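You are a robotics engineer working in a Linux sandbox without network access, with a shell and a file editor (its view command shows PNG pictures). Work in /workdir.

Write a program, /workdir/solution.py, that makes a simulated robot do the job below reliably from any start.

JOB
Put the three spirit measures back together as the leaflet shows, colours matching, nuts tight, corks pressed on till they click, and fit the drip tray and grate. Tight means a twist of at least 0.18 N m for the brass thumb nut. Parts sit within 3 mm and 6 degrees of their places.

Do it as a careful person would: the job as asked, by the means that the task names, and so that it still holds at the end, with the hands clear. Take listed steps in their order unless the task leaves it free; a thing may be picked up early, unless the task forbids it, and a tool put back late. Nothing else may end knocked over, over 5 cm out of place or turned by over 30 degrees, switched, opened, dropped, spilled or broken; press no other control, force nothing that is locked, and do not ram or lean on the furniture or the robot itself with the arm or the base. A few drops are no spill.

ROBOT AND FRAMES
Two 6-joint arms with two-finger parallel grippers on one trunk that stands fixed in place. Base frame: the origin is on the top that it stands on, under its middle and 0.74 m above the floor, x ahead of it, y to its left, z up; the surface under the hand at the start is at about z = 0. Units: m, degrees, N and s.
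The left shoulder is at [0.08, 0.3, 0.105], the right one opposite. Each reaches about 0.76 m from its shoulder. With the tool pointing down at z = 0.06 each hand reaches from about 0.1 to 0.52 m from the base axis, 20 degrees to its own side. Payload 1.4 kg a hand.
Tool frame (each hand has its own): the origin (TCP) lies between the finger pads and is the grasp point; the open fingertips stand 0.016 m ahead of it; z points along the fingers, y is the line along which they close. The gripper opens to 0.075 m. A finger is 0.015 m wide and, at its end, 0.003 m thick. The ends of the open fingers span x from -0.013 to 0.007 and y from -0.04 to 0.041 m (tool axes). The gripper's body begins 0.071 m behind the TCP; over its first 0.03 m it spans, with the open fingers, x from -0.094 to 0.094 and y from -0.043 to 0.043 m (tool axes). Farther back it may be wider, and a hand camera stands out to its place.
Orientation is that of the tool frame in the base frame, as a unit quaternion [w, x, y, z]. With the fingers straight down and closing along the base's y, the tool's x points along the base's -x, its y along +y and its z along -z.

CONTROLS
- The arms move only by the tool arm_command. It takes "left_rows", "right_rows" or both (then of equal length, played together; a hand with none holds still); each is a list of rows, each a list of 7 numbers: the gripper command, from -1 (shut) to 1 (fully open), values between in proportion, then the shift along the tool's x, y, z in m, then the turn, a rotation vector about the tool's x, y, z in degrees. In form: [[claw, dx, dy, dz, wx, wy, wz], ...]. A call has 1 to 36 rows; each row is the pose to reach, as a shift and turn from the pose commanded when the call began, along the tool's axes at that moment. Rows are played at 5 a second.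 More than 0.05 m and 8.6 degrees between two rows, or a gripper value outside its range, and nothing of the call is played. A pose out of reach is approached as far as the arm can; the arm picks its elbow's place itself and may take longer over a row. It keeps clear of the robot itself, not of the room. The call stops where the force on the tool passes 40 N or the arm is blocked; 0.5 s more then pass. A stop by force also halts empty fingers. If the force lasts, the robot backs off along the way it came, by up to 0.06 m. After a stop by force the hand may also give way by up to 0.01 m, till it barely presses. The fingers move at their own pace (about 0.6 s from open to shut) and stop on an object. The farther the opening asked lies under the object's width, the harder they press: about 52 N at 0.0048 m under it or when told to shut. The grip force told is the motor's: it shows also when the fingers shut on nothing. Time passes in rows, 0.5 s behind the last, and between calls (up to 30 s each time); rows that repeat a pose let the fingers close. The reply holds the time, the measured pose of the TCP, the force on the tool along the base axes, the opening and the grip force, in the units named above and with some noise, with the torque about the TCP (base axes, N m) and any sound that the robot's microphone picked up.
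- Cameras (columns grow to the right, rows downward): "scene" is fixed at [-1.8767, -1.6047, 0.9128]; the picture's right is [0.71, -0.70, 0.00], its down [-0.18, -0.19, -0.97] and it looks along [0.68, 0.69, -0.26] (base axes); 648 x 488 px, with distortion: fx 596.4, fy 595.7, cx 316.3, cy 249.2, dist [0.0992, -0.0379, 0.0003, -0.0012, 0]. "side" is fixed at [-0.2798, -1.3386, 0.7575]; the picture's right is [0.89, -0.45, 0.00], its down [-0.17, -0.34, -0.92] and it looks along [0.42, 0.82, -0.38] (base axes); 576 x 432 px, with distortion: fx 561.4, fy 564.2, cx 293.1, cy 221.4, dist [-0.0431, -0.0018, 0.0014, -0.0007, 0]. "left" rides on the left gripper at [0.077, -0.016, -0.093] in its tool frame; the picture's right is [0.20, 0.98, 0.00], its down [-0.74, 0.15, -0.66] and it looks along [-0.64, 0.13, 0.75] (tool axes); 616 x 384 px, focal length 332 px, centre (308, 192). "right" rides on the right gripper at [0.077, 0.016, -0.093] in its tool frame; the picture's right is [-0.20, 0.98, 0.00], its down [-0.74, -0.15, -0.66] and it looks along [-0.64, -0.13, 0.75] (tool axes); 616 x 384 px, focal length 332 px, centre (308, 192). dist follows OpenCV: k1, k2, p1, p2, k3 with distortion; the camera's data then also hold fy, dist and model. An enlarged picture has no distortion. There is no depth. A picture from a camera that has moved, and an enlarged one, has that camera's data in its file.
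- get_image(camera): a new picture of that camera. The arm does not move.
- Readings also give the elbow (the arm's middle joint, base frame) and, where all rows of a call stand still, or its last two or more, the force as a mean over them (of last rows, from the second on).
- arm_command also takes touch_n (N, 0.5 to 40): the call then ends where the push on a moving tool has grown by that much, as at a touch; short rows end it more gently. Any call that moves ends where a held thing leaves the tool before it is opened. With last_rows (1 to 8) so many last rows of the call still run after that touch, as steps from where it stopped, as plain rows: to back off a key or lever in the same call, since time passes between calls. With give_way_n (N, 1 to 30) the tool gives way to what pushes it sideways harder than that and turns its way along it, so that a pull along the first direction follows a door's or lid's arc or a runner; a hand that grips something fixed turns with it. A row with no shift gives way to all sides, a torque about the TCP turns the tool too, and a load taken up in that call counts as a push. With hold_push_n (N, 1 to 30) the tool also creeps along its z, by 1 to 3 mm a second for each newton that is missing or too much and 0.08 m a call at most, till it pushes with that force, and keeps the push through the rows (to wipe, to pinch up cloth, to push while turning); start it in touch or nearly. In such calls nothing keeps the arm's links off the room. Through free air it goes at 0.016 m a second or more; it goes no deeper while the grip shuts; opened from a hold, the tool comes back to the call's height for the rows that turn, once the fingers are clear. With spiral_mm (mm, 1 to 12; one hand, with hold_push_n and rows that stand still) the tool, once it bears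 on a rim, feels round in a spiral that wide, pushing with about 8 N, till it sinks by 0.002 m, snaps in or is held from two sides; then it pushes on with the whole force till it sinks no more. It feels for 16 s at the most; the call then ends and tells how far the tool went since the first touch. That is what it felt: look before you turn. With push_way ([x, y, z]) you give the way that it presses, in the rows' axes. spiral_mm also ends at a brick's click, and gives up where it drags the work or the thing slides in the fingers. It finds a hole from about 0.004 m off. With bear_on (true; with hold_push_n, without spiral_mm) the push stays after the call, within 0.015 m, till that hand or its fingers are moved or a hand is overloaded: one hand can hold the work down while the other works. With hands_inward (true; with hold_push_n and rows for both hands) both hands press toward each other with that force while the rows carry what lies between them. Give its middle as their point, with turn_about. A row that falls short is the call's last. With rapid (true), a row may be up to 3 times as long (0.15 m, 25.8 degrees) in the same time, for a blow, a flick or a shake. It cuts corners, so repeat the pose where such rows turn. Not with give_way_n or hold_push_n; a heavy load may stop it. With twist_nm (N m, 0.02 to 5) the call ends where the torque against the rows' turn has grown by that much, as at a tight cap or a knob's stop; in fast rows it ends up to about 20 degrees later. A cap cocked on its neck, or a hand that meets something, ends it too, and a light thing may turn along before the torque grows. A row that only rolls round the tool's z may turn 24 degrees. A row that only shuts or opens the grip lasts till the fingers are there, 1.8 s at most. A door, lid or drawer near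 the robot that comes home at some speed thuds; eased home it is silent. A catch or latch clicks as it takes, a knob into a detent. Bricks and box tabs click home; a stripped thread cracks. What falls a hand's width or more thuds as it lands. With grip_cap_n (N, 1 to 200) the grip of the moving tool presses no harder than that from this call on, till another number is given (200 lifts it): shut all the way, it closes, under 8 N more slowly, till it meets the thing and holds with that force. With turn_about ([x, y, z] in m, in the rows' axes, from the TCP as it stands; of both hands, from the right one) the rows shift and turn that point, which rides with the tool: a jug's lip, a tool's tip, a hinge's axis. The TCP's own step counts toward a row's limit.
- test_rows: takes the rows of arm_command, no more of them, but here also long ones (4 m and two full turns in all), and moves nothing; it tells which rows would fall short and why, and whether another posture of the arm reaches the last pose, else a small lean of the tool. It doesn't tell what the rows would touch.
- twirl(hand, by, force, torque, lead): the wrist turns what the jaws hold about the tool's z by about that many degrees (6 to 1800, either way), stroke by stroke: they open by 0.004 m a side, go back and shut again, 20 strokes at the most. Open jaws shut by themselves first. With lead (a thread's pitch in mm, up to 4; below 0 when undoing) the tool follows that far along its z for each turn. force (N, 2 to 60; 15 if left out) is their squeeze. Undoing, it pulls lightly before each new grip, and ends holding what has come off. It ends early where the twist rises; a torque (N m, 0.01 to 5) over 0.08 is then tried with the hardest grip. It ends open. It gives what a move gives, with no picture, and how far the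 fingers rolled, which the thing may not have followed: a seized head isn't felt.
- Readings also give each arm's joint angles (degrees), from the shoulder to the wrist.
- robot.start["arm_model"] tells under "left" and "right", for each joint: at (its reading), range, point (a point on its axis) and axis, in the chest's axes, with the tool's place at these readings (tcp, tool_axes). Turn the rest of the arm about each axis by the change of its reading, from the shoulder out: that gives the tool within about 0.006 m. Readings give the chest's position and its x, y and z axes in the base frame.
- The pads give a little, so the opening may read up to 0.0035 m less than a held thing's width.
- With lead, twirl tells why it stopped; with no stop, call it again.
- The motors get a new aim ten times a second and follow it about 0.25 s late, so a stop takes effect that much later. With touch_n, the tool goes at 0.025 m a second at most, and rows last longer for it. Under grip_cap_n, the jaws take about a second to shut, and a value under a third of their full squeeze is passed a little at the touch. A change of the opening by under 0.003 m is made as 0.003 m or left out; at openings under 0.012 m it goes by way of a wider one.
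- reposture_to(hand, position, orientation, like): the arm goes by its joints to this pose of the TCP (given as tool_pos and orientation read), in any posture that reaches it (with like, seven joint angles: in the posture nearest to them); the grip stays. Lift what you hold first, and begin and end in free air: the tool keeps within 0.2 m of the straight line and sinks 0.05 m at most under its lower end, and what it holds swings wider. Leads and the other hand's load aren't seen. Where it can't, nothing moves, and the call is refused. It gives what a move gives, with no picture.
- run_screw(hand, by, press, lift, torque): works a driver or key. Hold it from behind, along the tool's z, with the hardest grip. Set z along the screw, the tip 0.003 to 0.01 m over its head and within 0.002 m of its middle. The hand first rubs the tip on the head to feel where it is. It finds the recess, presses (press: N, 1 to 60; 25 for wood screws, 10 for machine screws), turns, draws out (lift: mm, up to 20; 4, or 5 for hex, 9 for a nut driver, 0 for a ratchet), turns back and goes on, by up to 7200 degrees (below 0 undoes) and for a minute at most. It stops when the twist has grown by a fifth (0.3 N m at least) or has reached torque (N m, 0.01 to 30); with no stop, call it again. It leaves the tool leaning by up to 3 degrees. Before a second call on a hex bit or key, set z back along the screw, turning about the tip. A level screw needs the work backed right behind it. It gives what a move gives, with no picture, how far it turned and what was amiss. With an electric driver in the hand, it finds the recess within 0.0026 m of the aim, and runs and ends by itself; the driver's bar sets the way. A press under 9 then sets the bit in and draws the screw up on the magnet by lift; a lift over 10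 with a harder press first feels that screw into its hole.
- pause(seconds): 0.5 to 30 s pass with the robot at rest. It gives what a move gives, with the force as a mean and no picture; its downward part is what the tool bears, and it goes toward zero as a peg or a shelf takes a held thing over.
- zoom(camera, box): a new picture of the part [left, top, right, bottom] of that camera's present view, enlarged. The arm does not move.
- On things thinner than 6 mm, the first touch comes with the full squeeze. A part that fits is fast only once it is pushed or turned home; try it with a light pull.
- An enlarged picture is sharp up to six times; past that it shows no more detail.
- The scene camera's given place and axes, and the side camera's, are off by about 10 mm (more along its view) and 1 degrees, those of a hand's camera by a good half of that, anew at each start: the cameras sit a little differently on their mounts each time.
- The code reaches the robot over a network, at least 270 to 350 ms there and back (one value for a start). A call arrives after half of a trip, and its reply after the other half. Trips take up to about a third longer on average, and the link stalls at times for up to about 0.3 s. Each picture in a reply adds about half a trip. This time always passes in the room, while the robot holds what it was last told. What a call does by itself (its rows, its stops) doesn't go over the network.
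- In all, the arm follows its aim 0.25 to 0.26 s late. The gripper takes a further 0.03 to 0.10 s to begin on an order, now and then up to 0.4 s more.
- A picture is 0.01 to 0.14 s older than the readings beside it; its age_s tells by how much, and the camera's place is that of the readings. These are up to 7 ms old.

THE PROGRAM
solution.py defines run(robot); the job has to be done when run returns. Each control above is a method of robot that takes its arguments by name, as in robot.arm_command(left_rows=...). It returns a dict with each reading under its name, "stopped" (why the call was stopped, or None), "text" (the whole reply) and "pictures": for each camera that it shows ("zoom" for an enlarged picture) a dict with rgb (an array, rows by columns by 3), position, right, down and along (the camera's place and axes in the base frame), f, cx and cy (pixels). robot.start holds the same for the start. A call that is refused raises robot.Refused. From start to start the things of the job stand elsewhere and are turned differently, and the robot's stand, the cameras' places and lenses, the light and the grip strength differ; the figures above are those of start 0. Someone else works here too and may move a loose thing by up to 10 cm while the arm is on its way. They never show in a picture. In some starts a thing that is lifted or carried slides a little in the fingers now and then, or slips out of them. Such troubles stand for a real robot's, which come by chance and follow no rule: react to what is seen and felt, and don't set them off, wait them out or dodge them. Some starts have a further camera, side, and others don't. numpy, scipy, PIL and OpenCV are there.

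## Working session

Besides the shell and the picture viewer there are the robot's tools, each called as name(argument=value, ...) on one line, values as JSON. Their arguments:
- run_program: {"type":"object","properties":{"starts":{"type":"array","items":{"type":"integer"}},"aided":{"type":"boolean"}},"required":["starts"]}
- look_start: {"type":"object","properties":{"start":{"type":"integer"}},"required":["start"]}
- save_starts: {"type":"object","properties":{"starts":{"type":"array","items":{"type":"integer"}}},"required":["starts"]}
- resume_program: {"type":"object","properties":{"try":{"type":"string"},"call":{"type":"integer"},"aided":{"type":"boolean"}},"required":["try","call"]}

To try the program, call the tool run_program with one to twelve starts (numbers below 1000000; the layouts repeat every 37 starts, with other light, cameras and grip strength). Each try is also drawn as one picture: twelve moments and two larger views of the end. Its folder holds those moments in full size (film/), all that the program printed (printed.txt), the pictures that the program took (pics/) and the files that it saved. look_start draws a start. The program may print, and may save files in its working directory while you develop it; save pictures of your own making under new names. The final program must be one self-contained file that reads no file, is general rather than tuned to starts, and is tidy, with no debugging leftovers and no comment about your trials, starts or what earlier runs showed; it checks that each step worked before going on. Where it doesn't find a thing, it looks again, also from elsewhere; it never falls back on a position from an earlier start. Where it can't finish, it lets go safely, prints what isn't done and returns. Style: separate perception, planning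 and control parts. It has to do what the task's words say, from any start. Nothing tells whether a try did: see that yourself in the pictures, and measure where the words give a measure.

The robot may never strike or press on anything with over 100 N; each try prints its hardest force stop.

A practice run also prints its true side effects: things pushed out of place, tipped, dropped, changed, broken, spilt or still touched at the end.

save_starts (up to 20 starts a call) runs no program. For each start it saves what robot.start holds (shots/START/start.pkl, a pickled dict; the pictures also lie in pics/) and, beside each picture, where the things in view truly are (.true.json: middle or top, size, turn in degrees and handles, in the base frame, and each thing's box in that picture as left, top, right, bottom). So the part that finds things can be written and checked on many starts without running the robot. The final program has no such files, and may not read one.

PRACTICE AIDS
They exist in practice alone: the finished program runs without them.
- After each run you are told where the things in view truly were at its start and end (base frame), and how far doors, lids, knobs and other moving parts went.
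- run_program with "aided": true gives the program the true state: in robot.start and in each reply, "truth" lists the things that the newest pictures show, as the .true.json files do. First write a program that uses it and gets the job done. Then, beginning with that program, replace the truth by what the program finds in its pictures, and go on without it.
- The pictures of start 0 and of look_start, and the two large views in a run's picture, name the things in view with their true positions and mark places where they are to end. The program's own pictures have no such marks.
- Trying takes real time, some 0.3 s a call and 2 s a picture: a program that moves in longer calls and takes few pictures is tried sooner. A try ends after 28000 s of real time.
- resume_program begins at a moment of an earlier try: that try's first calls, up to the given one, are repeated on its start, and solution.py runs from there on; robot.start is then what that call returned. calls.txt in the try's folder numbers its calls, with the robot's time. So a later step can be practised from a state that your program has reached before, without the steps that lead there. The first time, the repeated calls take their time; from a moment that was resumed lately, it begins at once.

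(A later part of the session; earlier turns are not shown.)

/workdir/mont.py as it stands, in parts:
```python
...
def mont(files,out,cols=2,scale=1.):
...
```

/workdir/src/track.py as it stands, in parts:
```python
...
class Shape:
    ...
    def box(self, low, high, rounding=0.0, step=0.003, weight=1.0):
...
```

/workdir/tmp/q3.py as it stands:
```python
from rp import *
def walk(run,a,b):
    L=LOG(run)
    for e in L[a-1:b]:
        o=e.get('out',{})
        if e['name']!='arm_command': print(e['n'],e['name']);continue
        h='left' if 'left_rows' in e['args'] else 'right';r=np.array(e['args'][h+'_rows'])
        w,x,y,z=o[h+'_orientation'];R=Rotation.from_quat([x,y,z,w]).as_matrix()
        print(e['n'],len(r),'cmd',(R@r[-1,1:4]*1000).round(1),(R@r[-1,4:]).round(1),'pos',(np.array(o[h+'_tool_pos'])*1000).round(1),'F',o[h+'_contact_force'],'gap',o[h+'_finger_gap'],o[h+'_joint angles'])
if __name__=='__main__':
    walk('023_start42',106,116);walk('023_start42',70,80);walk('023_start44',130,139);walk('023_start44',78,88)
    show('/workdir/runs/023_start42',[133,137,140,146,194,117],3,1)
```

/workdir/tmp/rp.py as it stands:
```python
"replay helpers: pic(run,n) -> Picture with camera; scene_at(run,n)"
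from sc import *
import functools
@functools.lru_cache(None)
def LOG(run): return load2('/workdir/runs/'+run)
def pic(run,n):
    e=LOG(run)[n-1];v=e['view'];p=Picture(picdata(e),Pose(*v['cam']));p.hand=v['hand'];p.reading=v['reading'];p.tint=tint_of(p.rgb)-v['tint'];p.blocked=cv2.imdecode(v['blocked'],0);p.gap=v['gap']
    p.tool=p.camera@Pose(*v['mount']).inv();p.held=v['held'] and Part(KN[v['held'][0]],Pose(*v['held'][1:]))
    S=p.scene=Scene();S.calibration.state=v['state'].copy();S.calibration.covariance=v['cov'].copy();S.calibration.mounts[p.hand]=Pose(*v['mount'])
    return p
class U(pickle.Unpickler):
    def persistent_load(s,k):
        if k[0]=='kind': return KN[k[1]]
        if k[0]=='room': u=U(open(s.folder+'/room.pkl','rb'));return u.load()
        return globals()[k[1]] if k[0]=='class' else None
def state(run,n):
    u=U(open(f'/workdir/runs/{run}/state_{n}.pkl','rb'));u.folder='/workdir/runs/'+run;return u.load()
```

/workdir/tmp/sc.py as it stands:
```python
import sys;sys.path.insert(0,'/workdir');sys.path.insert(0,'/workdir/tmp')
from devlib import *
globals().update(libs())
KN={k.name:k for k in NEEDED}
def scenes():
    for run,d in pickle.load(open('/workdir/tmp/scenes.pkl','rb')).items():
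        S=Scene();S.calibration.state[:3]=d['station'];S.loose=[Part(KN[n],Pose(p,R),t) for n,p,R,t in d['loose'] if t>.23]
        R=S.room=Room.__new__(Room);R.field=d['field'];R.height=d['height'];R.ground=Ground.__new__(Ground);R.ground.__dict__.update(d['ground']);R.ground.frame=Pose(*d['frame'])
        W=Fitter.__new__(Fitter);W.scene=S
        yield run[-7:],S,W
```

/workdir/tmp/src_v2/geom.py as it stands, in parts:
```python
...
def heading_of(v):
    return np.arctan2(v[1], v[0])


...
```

View /workdir/tmp/m.png

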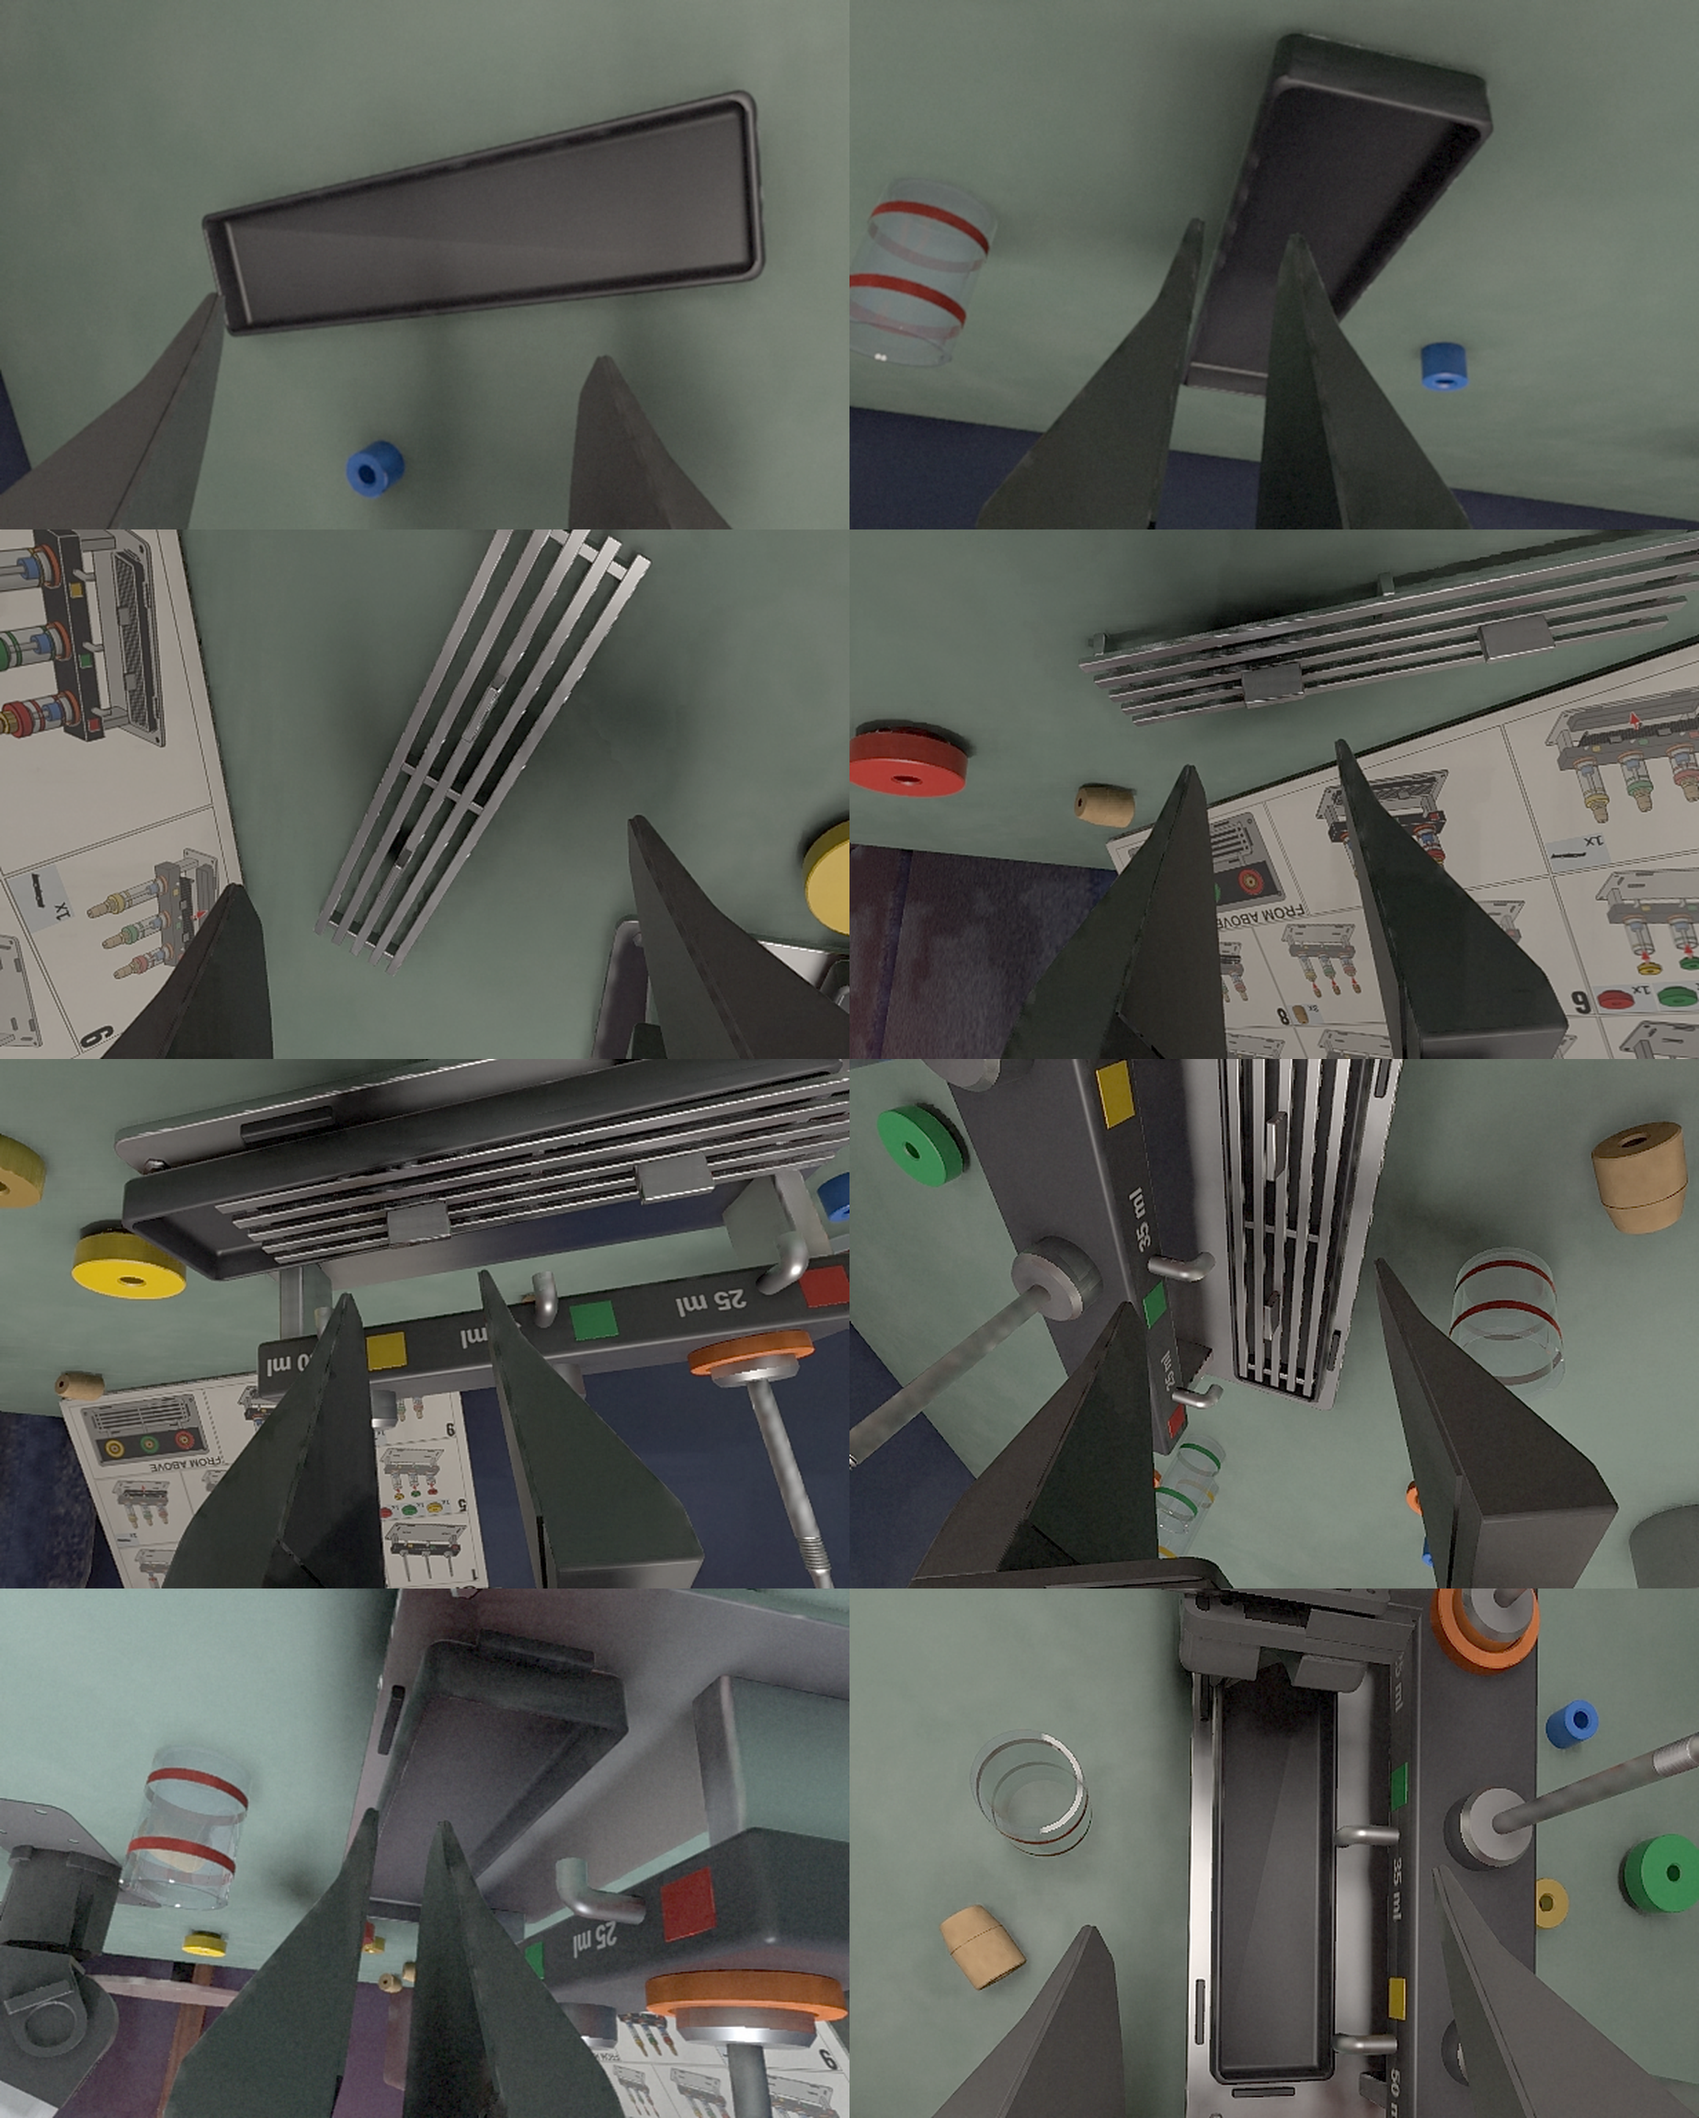

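```bash
cd /workdir/tmp; cat > v4.py <<'E'
from q3 import *
walk('027_start48',208,221)
print()
walk('027_start45',208,226)
def tr(run,n,key):
    t=[x for x in LOG(run)[n-1]['out'].get('truth') or [] if key in x['name']]
    return t and (t[0]['centre'],t[0]['yaw'],t[0]['tilt'],t[0]['foot_top_z'])
for run in ('027_start48','027_start45'):
    print(run)
    for e in LOG(run)[140:420]:
        if e.get('pics'): print(e['n'],e['view']['hand'],tr(run,e['n'],'tray'),tr(run,e['n'],'grate'))
E
python3 v4.py | head -120
```

```text
208 1 cmd [-1.8 -0.3 -2.6] [-0.1  0.4  0. ] pos [221.5 -46.8  53.7] F [-0.4, 0.3, 9.9] gap 0.0213 [58.0, 2.0, 0.0, 118.2, 47.2, 103.3, 55.3]
209 1 cmd [-1.2 -0.9 -2.3] [-0.1  0.4 -0.1] pos [220.1 -47.2  52.2] F [-0.7, 0.9, 8.8] gap 0.0213 [57.9, 2.0, 0.0, 118.6, 46.9, 102.9, 55.3]
210 4 cmd [ 7.8  0.4 -0.8] [ 0.  -2.8 -0.1] pos [220.6 -47.6  51.4] F [-1.2, 0.7, 11.3] gap 0.0213 [58.1, 2.0, 0.0, 118.8, 46.7, 103.4, 55.4]
211 29 cmd [0.5 4.3 4.1] [ 0.6 -0.2  0.5] pos [218.9 -48.4  48.3] F [-2.4, -2.1, 7.3] gap 0.0213 [58.4, 2.1, 0.0, 119.3, 46.2, 103.4, 55.3]
212 2 cmd [ 0.9 -2.  13.9] [-0.1  0.2 -0.6] pos [218.8 -49.3  51.9] F [-1.7, -1.5, -1.6] gap 0.0213 [58.1, 2.1, 0.0, 118.5, 47.6, 103.1, 55.6]
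213 zoom
214 5 cmd [ 0.5 -1.1 -5.5] [-0.8 13.7  1.3] pos [205.3 -57.8  54.4] F [-8.8, -4.2, 3.0] gap 0.0213 [52.2, 8.6, 0.0, 111.4, 58.1, 89.7, 48.5]
215 1 cmd [13.8  8.7 -4.8] [ 1.4 -2.5 -1.4] pos [206.1 -57.9  53.8] F [-13.7, -8.3, 8.0] gap 0.0213 [52.0, 8.8, 0.0, 111.3, 58.1, 89.7, 48.5]
216 1 cmd [12.7  9.  -5.1] [ 1.5 -2.6 -1.2] pos [206.2 -58.3  54. ] F [-15.8, -10.5, 8.6] gap 0.0213 [52.0, 9.2, 0.0, 110.9, 58.6, 89.7, 48.5]
217 1 cmd [12.3  9.3 -6.1] [ 1.8 -2.8 -1.2] pos [206.8 -58.   53.4] F [-20.5, -12.2, 11.0] gap 0.0213 [52.0, 9.2, 0.0, 110.9, 58.5, 89.9, 48.7]
218 7 cmd [-37.8 -31.8   8.2] [-5.2  7.5  3.5] pos [204.5 -58.   52.8] F [-2.8, 0.2, 13.3] gap 0.0213 [51.9, 8.9, 0.0, 111.5, 58.1, 89.1, 48.4]
219 29 cmd [0.6 4.9 4.9] [ 0.8 -0.5  0.5] pos [204.7 -57.4  52.4] F [-4.5, -4.3, 8.5] gap 0.0213 [51.9, 8.7, 0.0, 111.8, 57.6, 89.0, 48.4]
220 3 cmd [ 3.4 -0.5 11.8] [-0.1 -0.1 -0.6] pos [204.6 -58.3  53.9] F [-6.7, -3.6, 1.1] gap 0.0213 [52.0, 9.0, 0.0, 111.3, 58.4, 89.3, 48.5]
221 zoom

208 zoom
209 2 cmd [ 2.1 -0.4 -7. ] [-0.7  0.9 -1.4] pos [ 264.7 -112.4   43.8] F [-5.0, -0.9, -1.2] gap 0.0215 [53.1, -11.1, 0.0, 136.6, 30.2, 118.4, 46.6]
210 1 cmd [6.9 0.7 4.3] [ 0.5 -1.8 -1.2] pos [ 265.3 -112.2   43.7] F [-4.4, 0.1, -2.1] gap 0.0215 [53.0, -11.0, 0.0, 136.5, 30.1, 118.5, 46.8]
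211 1 cmd [6.5 0.7 4.2] [ 0.4 -1.8 -1. ] pos [ 267.4 -112.4   44.2] F [-4.3, -0.9, -2.5] gap 0.0215 [52.8, -11.0, 0.0, 136.5, 29.9, 118.8, 47.0]
212 1 cmd [4.8 0.8 3.8] [ 0.3 -1.5 -0.6] pos [ 270.6 -112.9   46.3] F [-4.3, 0.5, -2.4] gap 0.0215 [52.8, -11.0, 0.0, 136.4, 29.6, 119.8, 47.4]
213 1 cmd [1.9 1.1 2.1] [ 0.2 -0.6  0.1] pos [ 272.  -112.8   47.3] F [-4.6, 0.4, -0.6] gap 0.0211 [52.8, -11.0, 0.0, 136.3, 29.4, 120.2, 47.4]
214 1 cmd [0.7 0.9 1.3] [ 0.3 -0.2  0.2] pos [ 272.1 -112.8   47.5] F [-4.0, -0.9, -2.5] gap 0.0211 [52.8, -11.0, 0.0, 136.3, 29.4, 120.2, 47.4]
215 4 cmd [-27.6 -10.5 -31.6] [-2.6  6.6  2.9] pos [ 266.8 -114.9   39.3] F [-5.3, -0.7, 7.1] gap 0.0215 [53.2, -10.8, 0.0, 137.8, 28.6, 119.8, 47.2]
216 2 cmd [2.9 2.5 9.5] [ 0.4 -0.5 -0.1] pos [ 266.7 -114.7   39.4] F [-6.1, -2.6, 2.2] gap 0.0211 [53.1, -10.8, 0.0, 137.7, 28.6, 119.7, 47.2]
217 zoom
218 2 cmd [-1.8  3.1 -2.3] [ 0.9  2.2 -0.4] pos [ 267.1 -114.3   40.2] F [-4.3, -1.3, 1.8] gap 0.0211 [52.6, -10.2, 0.0, 136.6, 29.9, 118.7, 47.1]
219 1 cmd [ 3.2  2.4 -1.4] [ 0.8 -0.3 -0.5] pos [ 267.4 -113.8   40.1] F [-9.4, -4.0, 8.3] gap 0.0211 [52.3, -10.0, 0.0, 136.3, 30.0, 118.2, 47.1]
220 1 cmd [ 2.9  2.  -1.4] [ 0.7 -0.6 -0.5] pos [ 267.  -112.8   39. ] F [-8.2, -2.9, 10.3] gap 0.0215 [52.2, -9.7, 0.0, 136.3, 29.9, 117.9, 47.3]
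221 1 cmd [ 3.2  1.1 -0.5] [ 0.5 -0.9 -0.4] pos [ 268.  -112.7   38.9] F [-8.5, 0.0, 12.0] gap 0.0211 [52.2, -9.6, 0.0, 136.3, 29.7, 118.0, 47.3]
222 1 cmd [ 2.4  1.  -0.4] [ 0.5 -0.7 -0.3] pos [ 268.  -112.6   38.7] F [-9.0, -0.8, 12.4] gap 0.0211 [52.3, -9.8, 0.0, 136.6, 29.2, 118.1, 47.3]
223 1 cmd [ 2.4  1.  -0.3] [ 0.3 -0.5 -0.3] pos [ 268.1 -112.5   38.6] F [-11.4, -1.2, 13.4] gap 0.0211 [52.3, -9.8, 0.0, 136.6, 29.2, 118.1, 47.3]
224 4 cmd [-16.8 -14.4  -9.6] [-3.8  3.1  1.8] pos [ 267.1 -112.7   38.2] F [-7.8, -2.0, 14.1] gap 0.0211 [52.6, -9.9, 0.0, 136.9, 29.1, 118.4, 47.3]
225 29 cmd [0.5 4.7 4.2] [ 0.5 -0.3  0.6] pos [ 265.3 -112.3   35. ] F [-6.5, -3.2, 9.0] gap 0.0211 [52.9, -9.8, 0.0, 137.6, 28.3, 118.4, 47.0]
226 2 cmd [ 1.5 -2.2 13.1] [-0.3  0.1 -0.6] pos [ 265.1 -114.2   37.6] F [-2.5, -2.1, -1.8] gap 0.0211 [52.4, -9.8, 0.0, 136.7, 30.0, 117.9, 47.1]
027_start48
142 left ([0.224, -0.094, 0.018], -90.0, 1, [0.008, 0.028]) ([0.368, -0.489, 0.013], -98.0, 0, [0.0, 0.026])
150 left ([0.225, -0.099, 0.014], -90.0, 0, [0.005, 0.023]) ([0.368, -0.489, 0.013], -98.0, 0, [0.0, 0.026])
154 left ([0.225, -0.099, 0.014], -90.0, 0, [0.005, 0.022]) ([0.368, -0.489, 0.013], -98.0, 0, [0.0, 0.026])
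157 left ([0.225, -0.099, 0.014], -90.0, 0, [0.005, 0.022]) ([0.368, -0.489, 0.013], -98.0, 0, [0.0, 0.026])
160 right ([0.225, -0.099, 0.014], -90.0, 0, [0.005, 0.022]) ([0.368, -0.489, 0.013], -98.0, 0, [0.0, 0.026])
161 right ([0.225, -0.099, 0.014], -90.0, 0, [0.005, 0.022]) ([0.368, -0.489, 0.013], -98.0, 0, [0.0, 0.026])
164 right ([0.225, -0.099, 0.014], -90.0, 0, [0.005, 0.022]) ([0.368, -0.489, 0.013], -98.0, 0, [0.0, 0.026])
177 right ([0.225, -0.099, 0.014], -90.0, 0, [0.005, 0.022]) ([0.364, -0.488, 0.058], -98.0, 1, [0.043, 0.072])
179 right ([0.225, -0.099, 0.014], -90.0, 0, [0.005, 0.022]) ([0.212, -0.101, 0.089], -92.0, 1, [0.074, 0.104])
183 right ([0.225, -0.099, 0.014], -90.0, 0, [0.005, 0.022]) ([0.228, -0.1, 0.04], -91.0, 1, [0.026, 0.055])
193 right ([0.226, -0.099, 0.014], -90.0, 0, [0.005, 0.022]) ([0.234, -0.096, 0.034], -91.0, 3, [0.02, 0.048])
203 right ([0.226, -0.099, 0.014], -90.0, 0, [0.005, 0.022]) ([0.23, -0.097, 0.031], -92.0, 13, [0.013, 0.049])
213 right ([0.226, -0.099, 0.014], -90.0, 0, [0.005, 0.022]) ([0.227, -0.099, 0.033], -91.0, 14, [0.014, 0.051])
221 right ([0.224, -0.099, 0.014], -90.0, 0, [0.005, 0.022]) ([0.208, -0.107, 0.036], -90.0, 1, [0.021, 0.051])
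225 right ([0.224, -0.099, 0.014], -90.0, 0, [0.005, 0.022]) ([0.208, -0.107, 0.035], -90.0, 0, [0.022, 0.048])
228 right ([0.224, -0.099, 0.014], -90.0, 0, [0.005, 0.022]) ([0.208, -0.107, 0.035], -90.0, 0, [0.022, 0.048])
230 right ([0.224, -0.099, 0.014], -90.0, 0, [0.005, 0.022]) ([0.208, -0.107, 0.035], -90.0, 0, [0.022, 0.048])
233 left ([0.224, -0.099, 0.014], -90.0, 0, [0.005, 0.022]) ([0.208, -0.107, 0.035], -90.0, 0, [0.022, 0.048])
235 left ([0.224, -0.099, 0.014], -90.0, 0, [0.005, 0.022]) ([0.208, -0.107, 0.035], -90.0, 0, [0.022, 0.048])
238 left ([0.224, -0.099, 0.014], -90.0, 0, [0.005, 0.022]) ([0.208, -0.107, 0.035], -90.0, 0, [0.022, 0.048])
245 left ([0.224, -0.099, 0.014], -90.0, 0, [0.005, 0.022]) ([0.21, -0.096, 0.038], -89.0, 22, [0.015, 0.061])
247 left ([0.224, -0.099, 0.014], -90.0, 0, [0.005, 0.022]) ([0.22, -0.095, 0.033], -91.0, 18, [0.011, 0.055])
258 right ([0.224, -0.099, 0.014], -90.0, 0, [0.005, 0.022]) ([0.223, -0.098, 0.028], -90.0, 18, [0.009, 0.048])
259 left ([0.224, -0.099, 0.014], -90.0, 0, [0.005, 0.022]) ([0.223, -0.098, 0.028], -90.0, 18, [0.009, 0.048])
260 right ([0.224, -0.099, 0.014], -90.0, 0, [0.005, 0.022]) ([0.223, -0.098, 0.028], -90.0, 18, [0.009, 0.048])
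270 left ([0.224, -0.1, 0.014], -90.0, 0, [0.005, 0.022]) ([0.224, -0.099, 0.028], -90.0, 17, [0.009, 0.047])
271 right ([0.224, -0.1, 0.014], -90.0, 0, [0.005, 0.022]) ([0.223, -0.099, 0.028], -90.0, 18, [0.009, 0.048])
281 left ([0.224, -0.099, 0.014], -90.0, 0, [0.005, 0.022]) ([0.221, -0.099, 0.029], -90.0, 18, [0.009, 0.048])
282 right ([0.224, -0.099, 0.014], -90.0, 0, [0.005, 0.022]) ([0.221, -0.099, 0.029], -90.0, 18, [0.009, 0.048])
292 left ([0.224, -0.099, 0.014], -90.0, 0, [0.005, 0.022]) ([0.22, -0.099, 0.029], -90.0, 19, [0.009, 0.049])
293 right ([0.224, -0.099, 0.014], -90.0, 0, [0.005, 0.022]) ([0.22, -0.099, 0.029], -90.0, 19, [0.009, 0.049])
303 left ([0.224, -0.099, 0.014], -90.0, 0, [0.005, 0.022]) ([0.221, -0.097, 0.029], -90.0, 18, [0.009, 0.048])
304 right ([0.224, -0.099, 0.014], -90.0, 0, [0.005, 0.022]) ([0.221, -0.097, 0.029], -90.0, 18, [0.009, 0.048])
316 right ([0.225, -0.1, 0.014], -90.0, 0, [0.005, 0.022]) ([0.226, -0.099, 0.022], -90.0, 0, [0.009, 0.035])
317 left ([0.225, -0.1, 0.014], -90.0, 0, [0.005, 0.022]) ([0.226, -0.099, 0.022], -90.0, 0, [0.009, 0.035])
027_start45
144 right ([0.276, -0.15, 0.014], -90.0, 0, [0.005, 0.022]) ([0.427, -0.543, 0.013], 116.0, 0, [0.0, 0.026])
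145 left ([0.276, -0.15, 0.014], -90.0, 0, [0.005, 0.022]) ([0.427, -0.543, 0.013], 116.0, 0, [0.0, 0.026])
149 left ([0.276, -0.15, 0.014], -90.0, 0, [0.005, 0.022]) ([0.427, -0.543, 0.013], 116.0, 0, [0.0, 0.026])
151 left ([0.276, -0.15, 0.014], -90.0, 0, [0.005, 0.022]) ([0.427, -0.543, 0.013], 116.0, 0, [0.0, 0.026])
154 right ([0.276, -0.15, 0.014], -90.0, 0, [0.005, 0.022]) ([0.427, -0.543, 0.013], 116.0, 0, [0.0, 0.026])
158 left ([0.276, -0.15, 0.014], -90.0, 0, [0.005, 0.022]) ([0.427, -0.543, 0.013], 116.0, 0, [0.0, 0.026])
166 left ([0.274, -0.148, 0.019], -90.0, 1, [0.009, 0.03]) ([0.427, -0.543, 0.013], 116.0, 0, [0.0, 0.026])
169 right ([0.276, -0.149, 0.023], -90.0, 1, [0.014, 0.032]) ([0.427, -0.543, 0.013], 116.0, 0, [0.0, 0.026])
170 left ([0.276, -0.149, 0.023], -90.0, 1, [0.014, 0.032]) ([0.427, -0.543, 0.013], 116.0, 0, [0.0, 0.026])
171 right ([0.276, -0.149, 0.023], -90.0, 1, [0.014, 0.032]) ([0.427, -0.543, 0.013], 116.0, 0, [0.0, 0.026])
179 left ([0.276, -0.15, 0.016], -90.0, 3, [0.005, 0.027]) ([0.427, -0.543, 0.013], 116.0, 0, [0.0, 0.026])
180 right ([0.276, -0.15, 0.016], -90.0, 3, [0.005, 0.027]) ([0.427, -0.543, 0.013], 116.0, 0, [0.0, 0.026])
184 right ([0.276, -0.15, 0.014], -90.0, 0, [0.005, 0.022]) ([0.427, -0.543, 0.013], 116.0, 0, [0.0, 0.026])
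185 left ([0.276, -0.15, 0.014], -90.0, 0, [0.005, 0.022]) ([0.427, -0.543, 0.013], 116.0, 0, [0.0, 0.026])
188 right ([0.276, -0.15, 0.014], -90.0, 0, [0.005, 0.022]) ([0.427, -0.543, 0.013], 116.0, 0, [0.0, 0.026])
189 right ([0.276, -0.15, 0.014], -90.0, 0, [0.005, 0.022]) ([0.427, -0.543, 0.013], 116.0, 0, [0.0, 0.026])
192 right ([0.276, -0.15, 0.014], -90.0, 0, [0.005, 0.022]) ([0.427, -0.543, 0.013], 116.0, 0, [0.0, 0.026])
202 right ([0.276, -0.15, 0.014], -90.0, 0, [0.005, 0.022]) ([0.426, -0.543, 0.057], 116.0, 1, [0.042, 0.072])
204 right ([0.276, -0.15, 0.014], -90.0, 0, [0.005, 0.022]) ([0.263, -0.154, 0.088], 89.0, 2, [0.072, 0.104])
208 right ([0.276, -0.15, 0.014], -90.0, 0, [0.005, 0.022]) ([0.278, -0.154, 0.034], 90.0, 2, [0.017, 0.05])
217 right ([0.276, -0.151, 0.014], -90.0, 0, [0.005, 0.022]) ([0.278, -0.156, 0.027], 90.0, 10, [0.009, 0.046])
227 right ([0.276, -0.149, 0.014], -90.0, 0, [0.005, 0.022]) ([0.277, -0.156, 0.026], 90.0, 2, [0.01, 0.042])
235 right ([0.276, -0.149, 0.013], -90.0, 0, [0.005, 0.022]) ([0.278, -0.155, 0.024], 90.0, 1, [0.009, 0.039])
237 right ([0.276, -0.149, 0.014], -90.0, 0, [0.005, 0.022]) ([0.278, -0.156, 0.025], 90.0, 1, [0.011, 0.04])
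246 right ([0.276, -0.149, 0.014], -90.0, 0, [0.005, 0.022]) ([0.278, -0.155, 0.024], 90.0, 1, [0.009, 0.039])
248 right ([0.276, -0.15, 0.014], -90.0, 0, [0.005, 0.022]) ([0.277, -0.157, 0.026], 90.0, 1, [0.011, 0.04])
256 right ([0.276, -0.15, 0.013], -90.0, 0, [0.005, 0.022]) ([0.277, -0.156, 0.024], 90.0, 1, [0.009, 0.039])
258 right ([0.276, -0.15, 0.014], -90.0, 0, [0.005, 0.022]) ([0.277, -0.155, 0.026], 90.0, 1, [0.011, 0.04])
266 right ([0.276, -0.15, 0.013], -90.0, 0, [0.005, 0.022]) ([0.278, -0.154, 0.024], 90.0, 1, [0.009, 0.039])
270 right ([0.276, -0.15, 0.014], -90.0, 0, [0.005, 0.022]) ([0.276, -0.155, 0.024], 90.0, 1, [0.009, 0.039])
273 right ([0.276, -0.15, 0.014], -90.0, 0, [0.005, 0.022]) ([0.276, -0.155, 0.024], 90.0, 1, [0.009, 0.039])
275 right ([0.276, -0.15, 0.014], -90.0, 0, [0.005, 0.022]) ([0.276, -0.155, 0.024], 90.0, 1, [0.009, 0.039])
279 left ([0.276, -0.15, 0.014], -90.0, 0, [0.005, 0.022]) ([0.276, -0.155, 0.024], 90.0, 1, [0.009, 0.039])
283 right ([0.276, -0.15, 0.014], -90.0, 0, [0.005, 0.022]) ([0.276, -0.155, 0.024], 90.0, 1, [0.009, 0.039])
293 right ([0.276, -0.151, 0.014], -90.0, 0, [0.005, 0.022]) ([0.275, -0.157, 0.032], 90.0, 2, [0.016, 0.048])
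295 right ([0.276, -0.151, 0.014], -90.0, 0, [0.005, 0.022]) ([0.275, -0.154, 0.036], 90.0, 1, [0.021, 0.051])
305 right ([0.275, -0.15, 0.014], -90.0, 0, [0.005, 0.022]) ([0.277, -0.152, 0.037], 92.0, 1, [0.022, 0.052])
315 right ([0.275, -0.15, 0.014], -90.0, 0, [0.005, 0.022]) ([0.276, -0.153, 0.036], 91.0, 1, [0.02, 0.051])
325 right ([0.276, -0.15, 0.014], -90.0, 0, [0.005, 0.022]) ([0.277, -0.154, 0.037], 91.0, 1, [0.022, 0.052])
333 right ([0.275, -0.15, 0.014], -89.0, 0, [0.005, 0.022]) ([0.277, -0.154, 0.037], 93.0, 1, [0.023, 0.051])
343 right ([0.276, -0.149, 0.014], -90.0, 0, [0.005, 0.022]) ([0.28, -0.151, 0.03], 94.0, 16, [0.009, 0.051])
346 right ([0.276, -0.149, 0.014], -90.0, 0, [0.005, 0.022]) ([0.28, -0.151, 0.03], 94.0, 16, [0.009, 0.051])
348 right ([0.276, -0.149, 0.014], -90.0, 0, [0.005, 0.022]) ([0.28, -0.151, 0.03], 94.0, 16, [0.009, 0.051])
351 left ([0.276, -0.149, 0.014], -90.0, 0, [0.005, 0.022]) ([0.28, -0.151, 0.03], 94.0, 16, [0.009, 0.051])
353 left ([0.276, -0.149, 0.014], -90.0, 0, [0.005, 0.022]) ([0.28, -0.151, 0.03], 94.0, 16, [0.009, 0.051])
356 left ([0.276, -0.149, 0.014], -90.0, 0, [0.005, 0.022]) ([0.28, -0.151, 0.03], 94.0, 16, [0.009, 0.051])
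366 left ([0.276, -0.149, 0.014], -90.0, 0, [0.005, 0.022]) ([0.279, -0.15, 0.036], 94.0, 15, [0.017, 0.055])
368 left ([0.276, -0.149, 0.014], -90.0, 0, [0.005, 0.022]) ([0.286, -0.149, 0.032], 90.0, 32, [0.009, 0.055])
377 left ([0.276, -0.15, 0.014], -90.0, 0, [0.005, 0.022]) ([0.288, -0.151, 0.033], 91.0, 34, [0.009, 0.056])
```

```bash
cd /workdir/tmp; cat ed.py; cat > v5.py <<'E'
from rp import *
import cv2
def crop(run,n,box,k=4):
    a=pic(run,n).rgb[box[1]:box[3],box[0]:box[2]]
    return gam(cv2.resize(a,None,fx=k,fy=k,interpolation=cv2.INTER_CUBIC),.5)
ims=[crop('027_start47',107,(270,10,500,160)),crop('027_start39',143,(200,280,430,384)),crop('027_start47',104,(400,55,616,215)),crop('027_start47',267,(300,0,530,150)),crop('027_start47',270,(150,20,420,160)),crop('027_start39',262,(220,130,450,280))]
mont(ims,'/workdir/tmp/m.png',2,0.85)
E
python3 v5.py
```

```text
def ed(f,*pairs):
    p='/workdir/src/'+f+'.py';s=open(p).read()
    for a,b in zip(pairs[::2],pairs[1::2]):
        if '…' in a:
            h,t=a.split('…');assert s.count(h)==1,(f,h,s.count(h));i=s.index(h);j=s.index(t,i+len(h)) if t else len(s);s=s[:i]+b+s[j:]
        else:
            assert s.count(a)==1,(f,a,s.count(a));s=s.replace(a,b)
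    open(p,'w').write(s)
```

View /workdir/tmp/m.png

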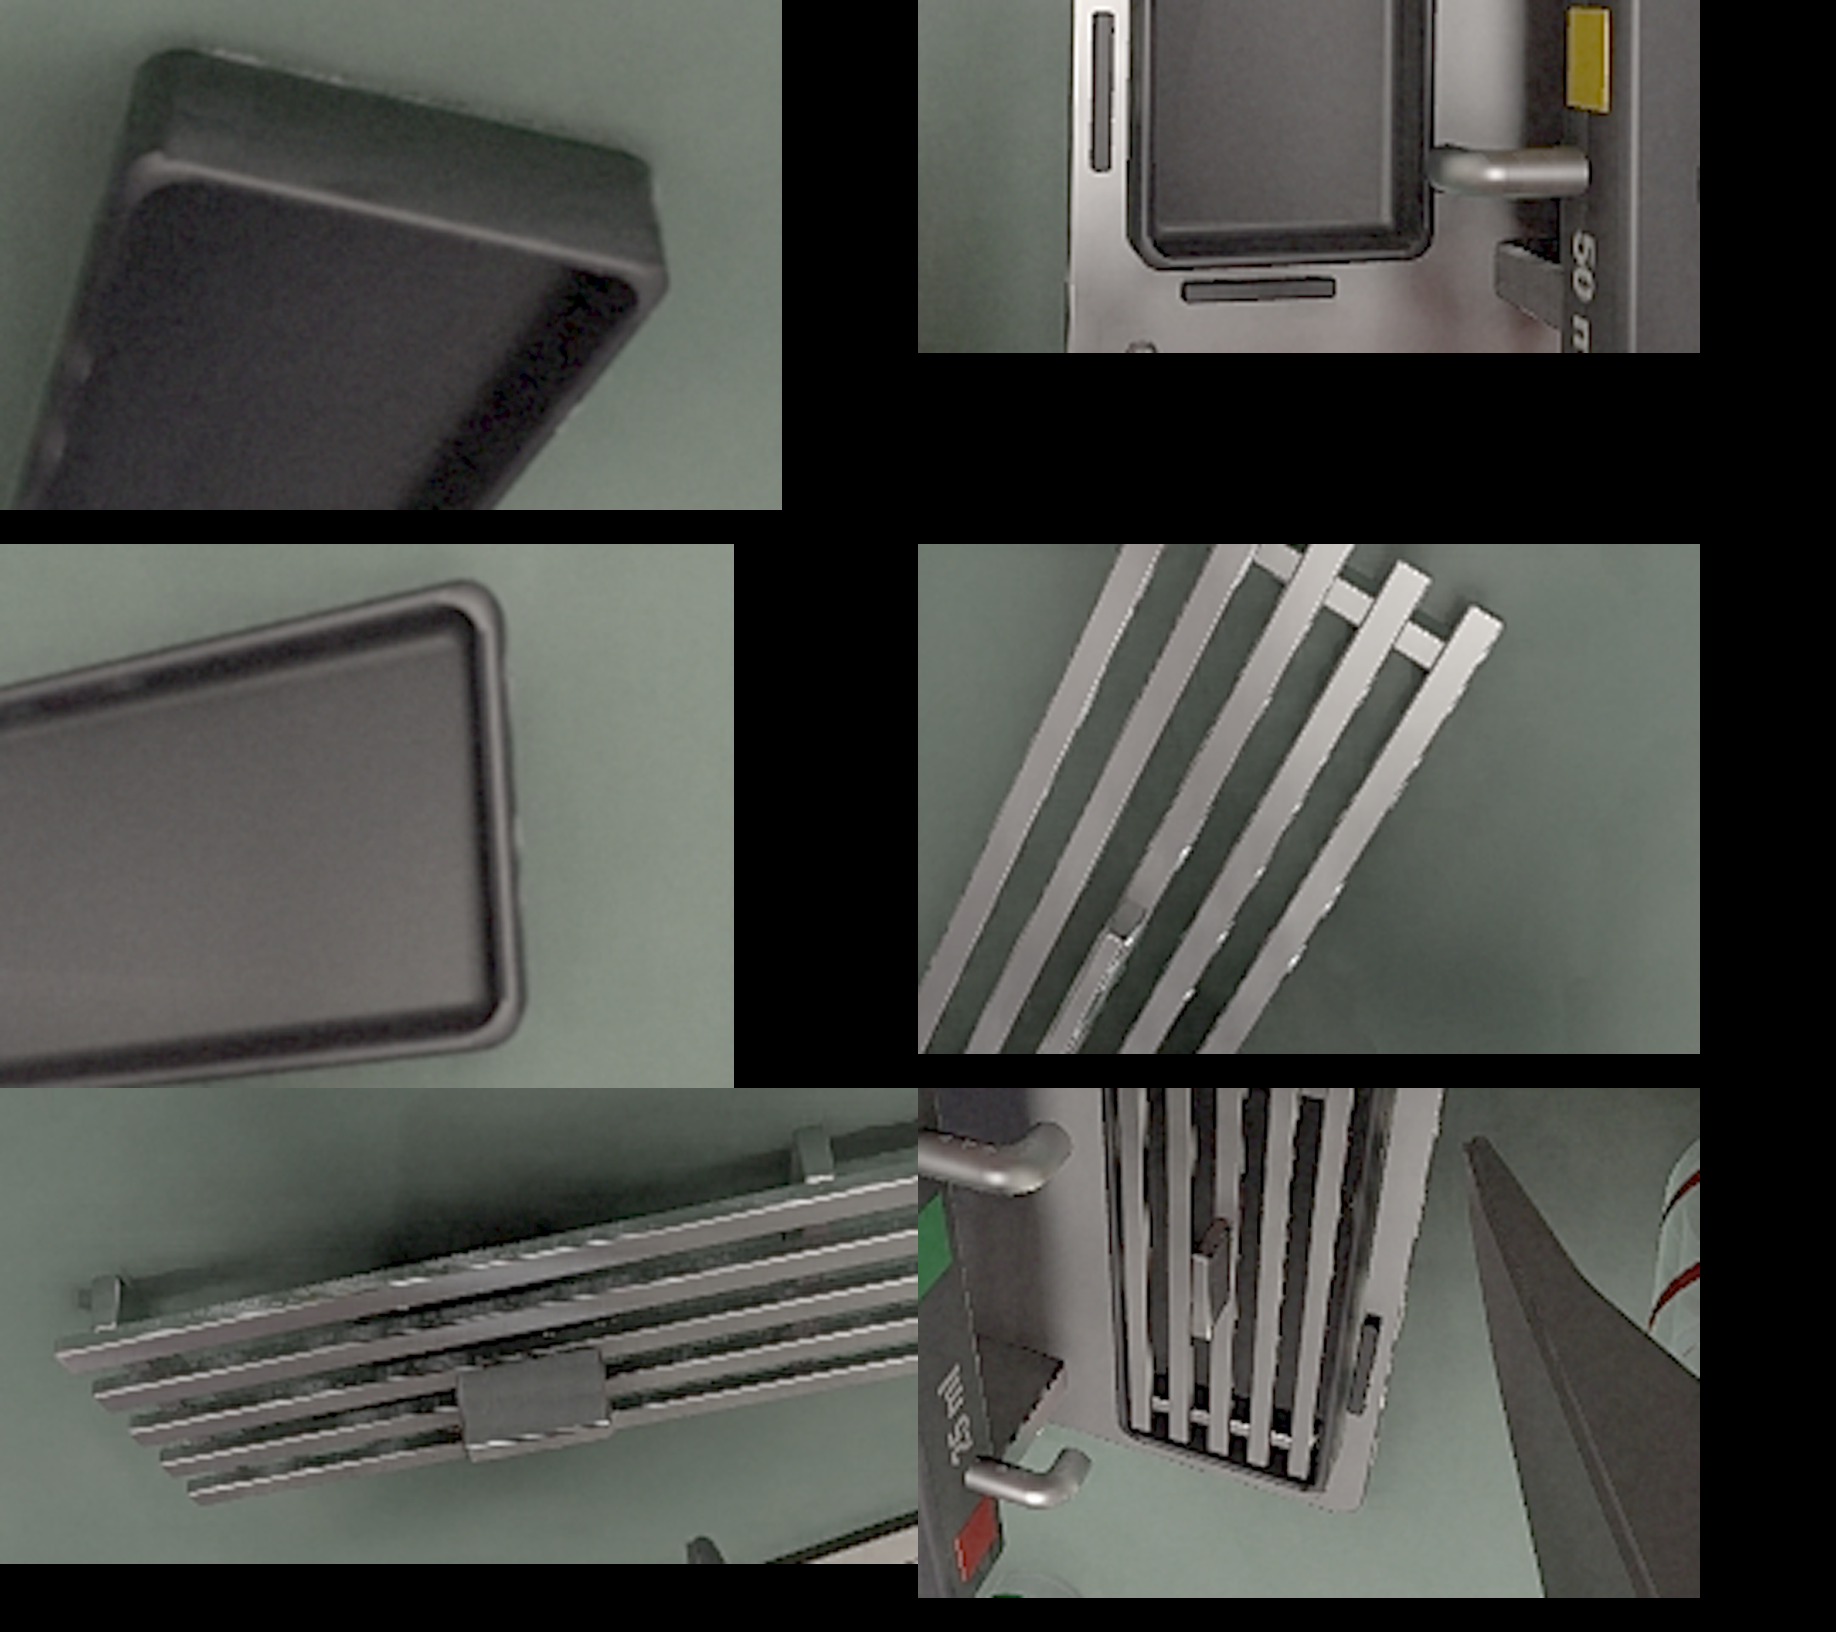

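```bash
cd /workdir/tmp; cp -r ../src src_v3; cat > lb.py <<'E'
"benchmark list of pictures with long parts"
from rp import *
RUNS=['023_start%d'%s for s in (37,38,39,40,41,42,44,46)]+['027_start%d'%s for s in (39,40,41,45,47,48)]
def tr(e,key):
    t=[x for x in e['out'].get('truth') or [] if key in x['name']]
    return t[0] if t else None
def station_of(run):
    L=LOG(run);best=None
    for e in L:
        if e and e.get('pics'):
            for x in e['out'].get('truth') or []:
                if 'seal ring' in x['name'] and abs(x['centre'][2]-.082)<.0015 and best is None: best=x['centre']
    return best
if __name__=='__main__':
    for run in RUNS:
        L=LOG(run);P=[e for e in L if e and e.get('pics')]
        S=pic(run,P[-1]['n']).scene.station
        t,g=tr(P[-1],'tray'),tr(P[-1],'grate')
        print(run,len(L),S.p,np.degrees(heading_of(S.R[:,0])).round(1),station_of(run),t and (t['centre'],t['yaw']),g and (g['centre'],g['yaw']))
E
python3 lb.py
```

```text
023_start37 1307 [ 0.3391 -0.1493  0.    ] 0.3 [0.345, -0.065, 0.083] ([0.275, -0.151, 0.014], 90.0) ([0.276, -0.152, 0.022], -89.0)
023_start38 901 [ 0.3499 -0.1508  0.    ] -0.4 [0.345, -0.065, 0.082] ([0.559, -0.008, 0.009], 35.0) ([0.445, -0.425, 0.013], -90.0)
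023_start39 1654 [ 0.3479 -0.1506  0.    ] 0.6 [0.345, -0.065, 0.082] ([0.276, -0.165, 0.016], 90.0) ([0.285, -0.145, 0.033], -97.0)
023_start40 189 [ 0.3569 -0.138   0.    ] 46.0 [0.29, -0.085, 0.082] ([0.259, 0.239, 0.009], -1.0) ([0.245, -0.393, 0.013], -142.0)
023_start41 203 [0.3498 0.1338 0.    ] -2.6 [0.345, 0.234, 0.082] ([0.591, 0.224, 0.009], -95.0) ([0.457, -0.086, 0.013], -95.0)
023_start42 492 [0.3534 0.1508 0.    ] 0.2 [0.345, 0.234, 0.082] ([0.619, 0.447, 0.009], 138.0) ([0.467, -0.213, 0.013], -85.0)
023_start44 192 [0.2872 0.104  0.    ] 0.8 [0.295, 0.185, 0.082] ([0.487, 0.23, 0.009], 129.0) ([0.398, -0.094, 0.013], -95.0)
023_start46 1309 [0.3481 0.1429 0.    ] -1.7 [0.345, 0.235, 0.082] ([0.275, 0.149, 0.014], -91.0) ([0.274, 0.148, 0.022], -91.0)
027_start39 263 [ 0.3489 -0.148   0.    ] 0.5 [0.345, -0.066, 0.082] ([0.275, -0.151, 0.014], 91.0) ([0.276, -0.151, 0.022], -89.0)
027_start40 187 [ 0.3569 -0.1369  0.    ] 46.2 [0.29, -0.085, 0.083] ([0.301, -0.195, 0.014], 134.0) ([0.302, -0.195, 0.022], -45.0)
027_start41 133 [0.3498 0.1331 0.    ] -2.7 [0.345, 0.234, 0.082] ([0.605, 0.226, 0.009], -98.0) ([0.457, -0.086, 0.013], -95.0)
027_start45 662 [ 0.3513 -0.1558  0.    ] -0.6 [0.346, -0.065, 0.082] ([0.275, -0.151, 0.014], -90.0) ([0.274, -0.151, 0.022], 90.0)
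027_start47 359 [ 0.3414 -0.1537  0.    ] -0.7 [0.345, -0.065, 0.082] ([0.276, -0.177, 0.016], -90.0) ([0.276, -0.149, 0.026], -90.0)
027_start48 319 [ 0.2875 -0.0974  0.    ] 0.1 [0.295, -0.015, 0.083] ([0.225, -0.1, 0.014], -90.0) ([0.226, -0.099, 0.022], -90.0)
```

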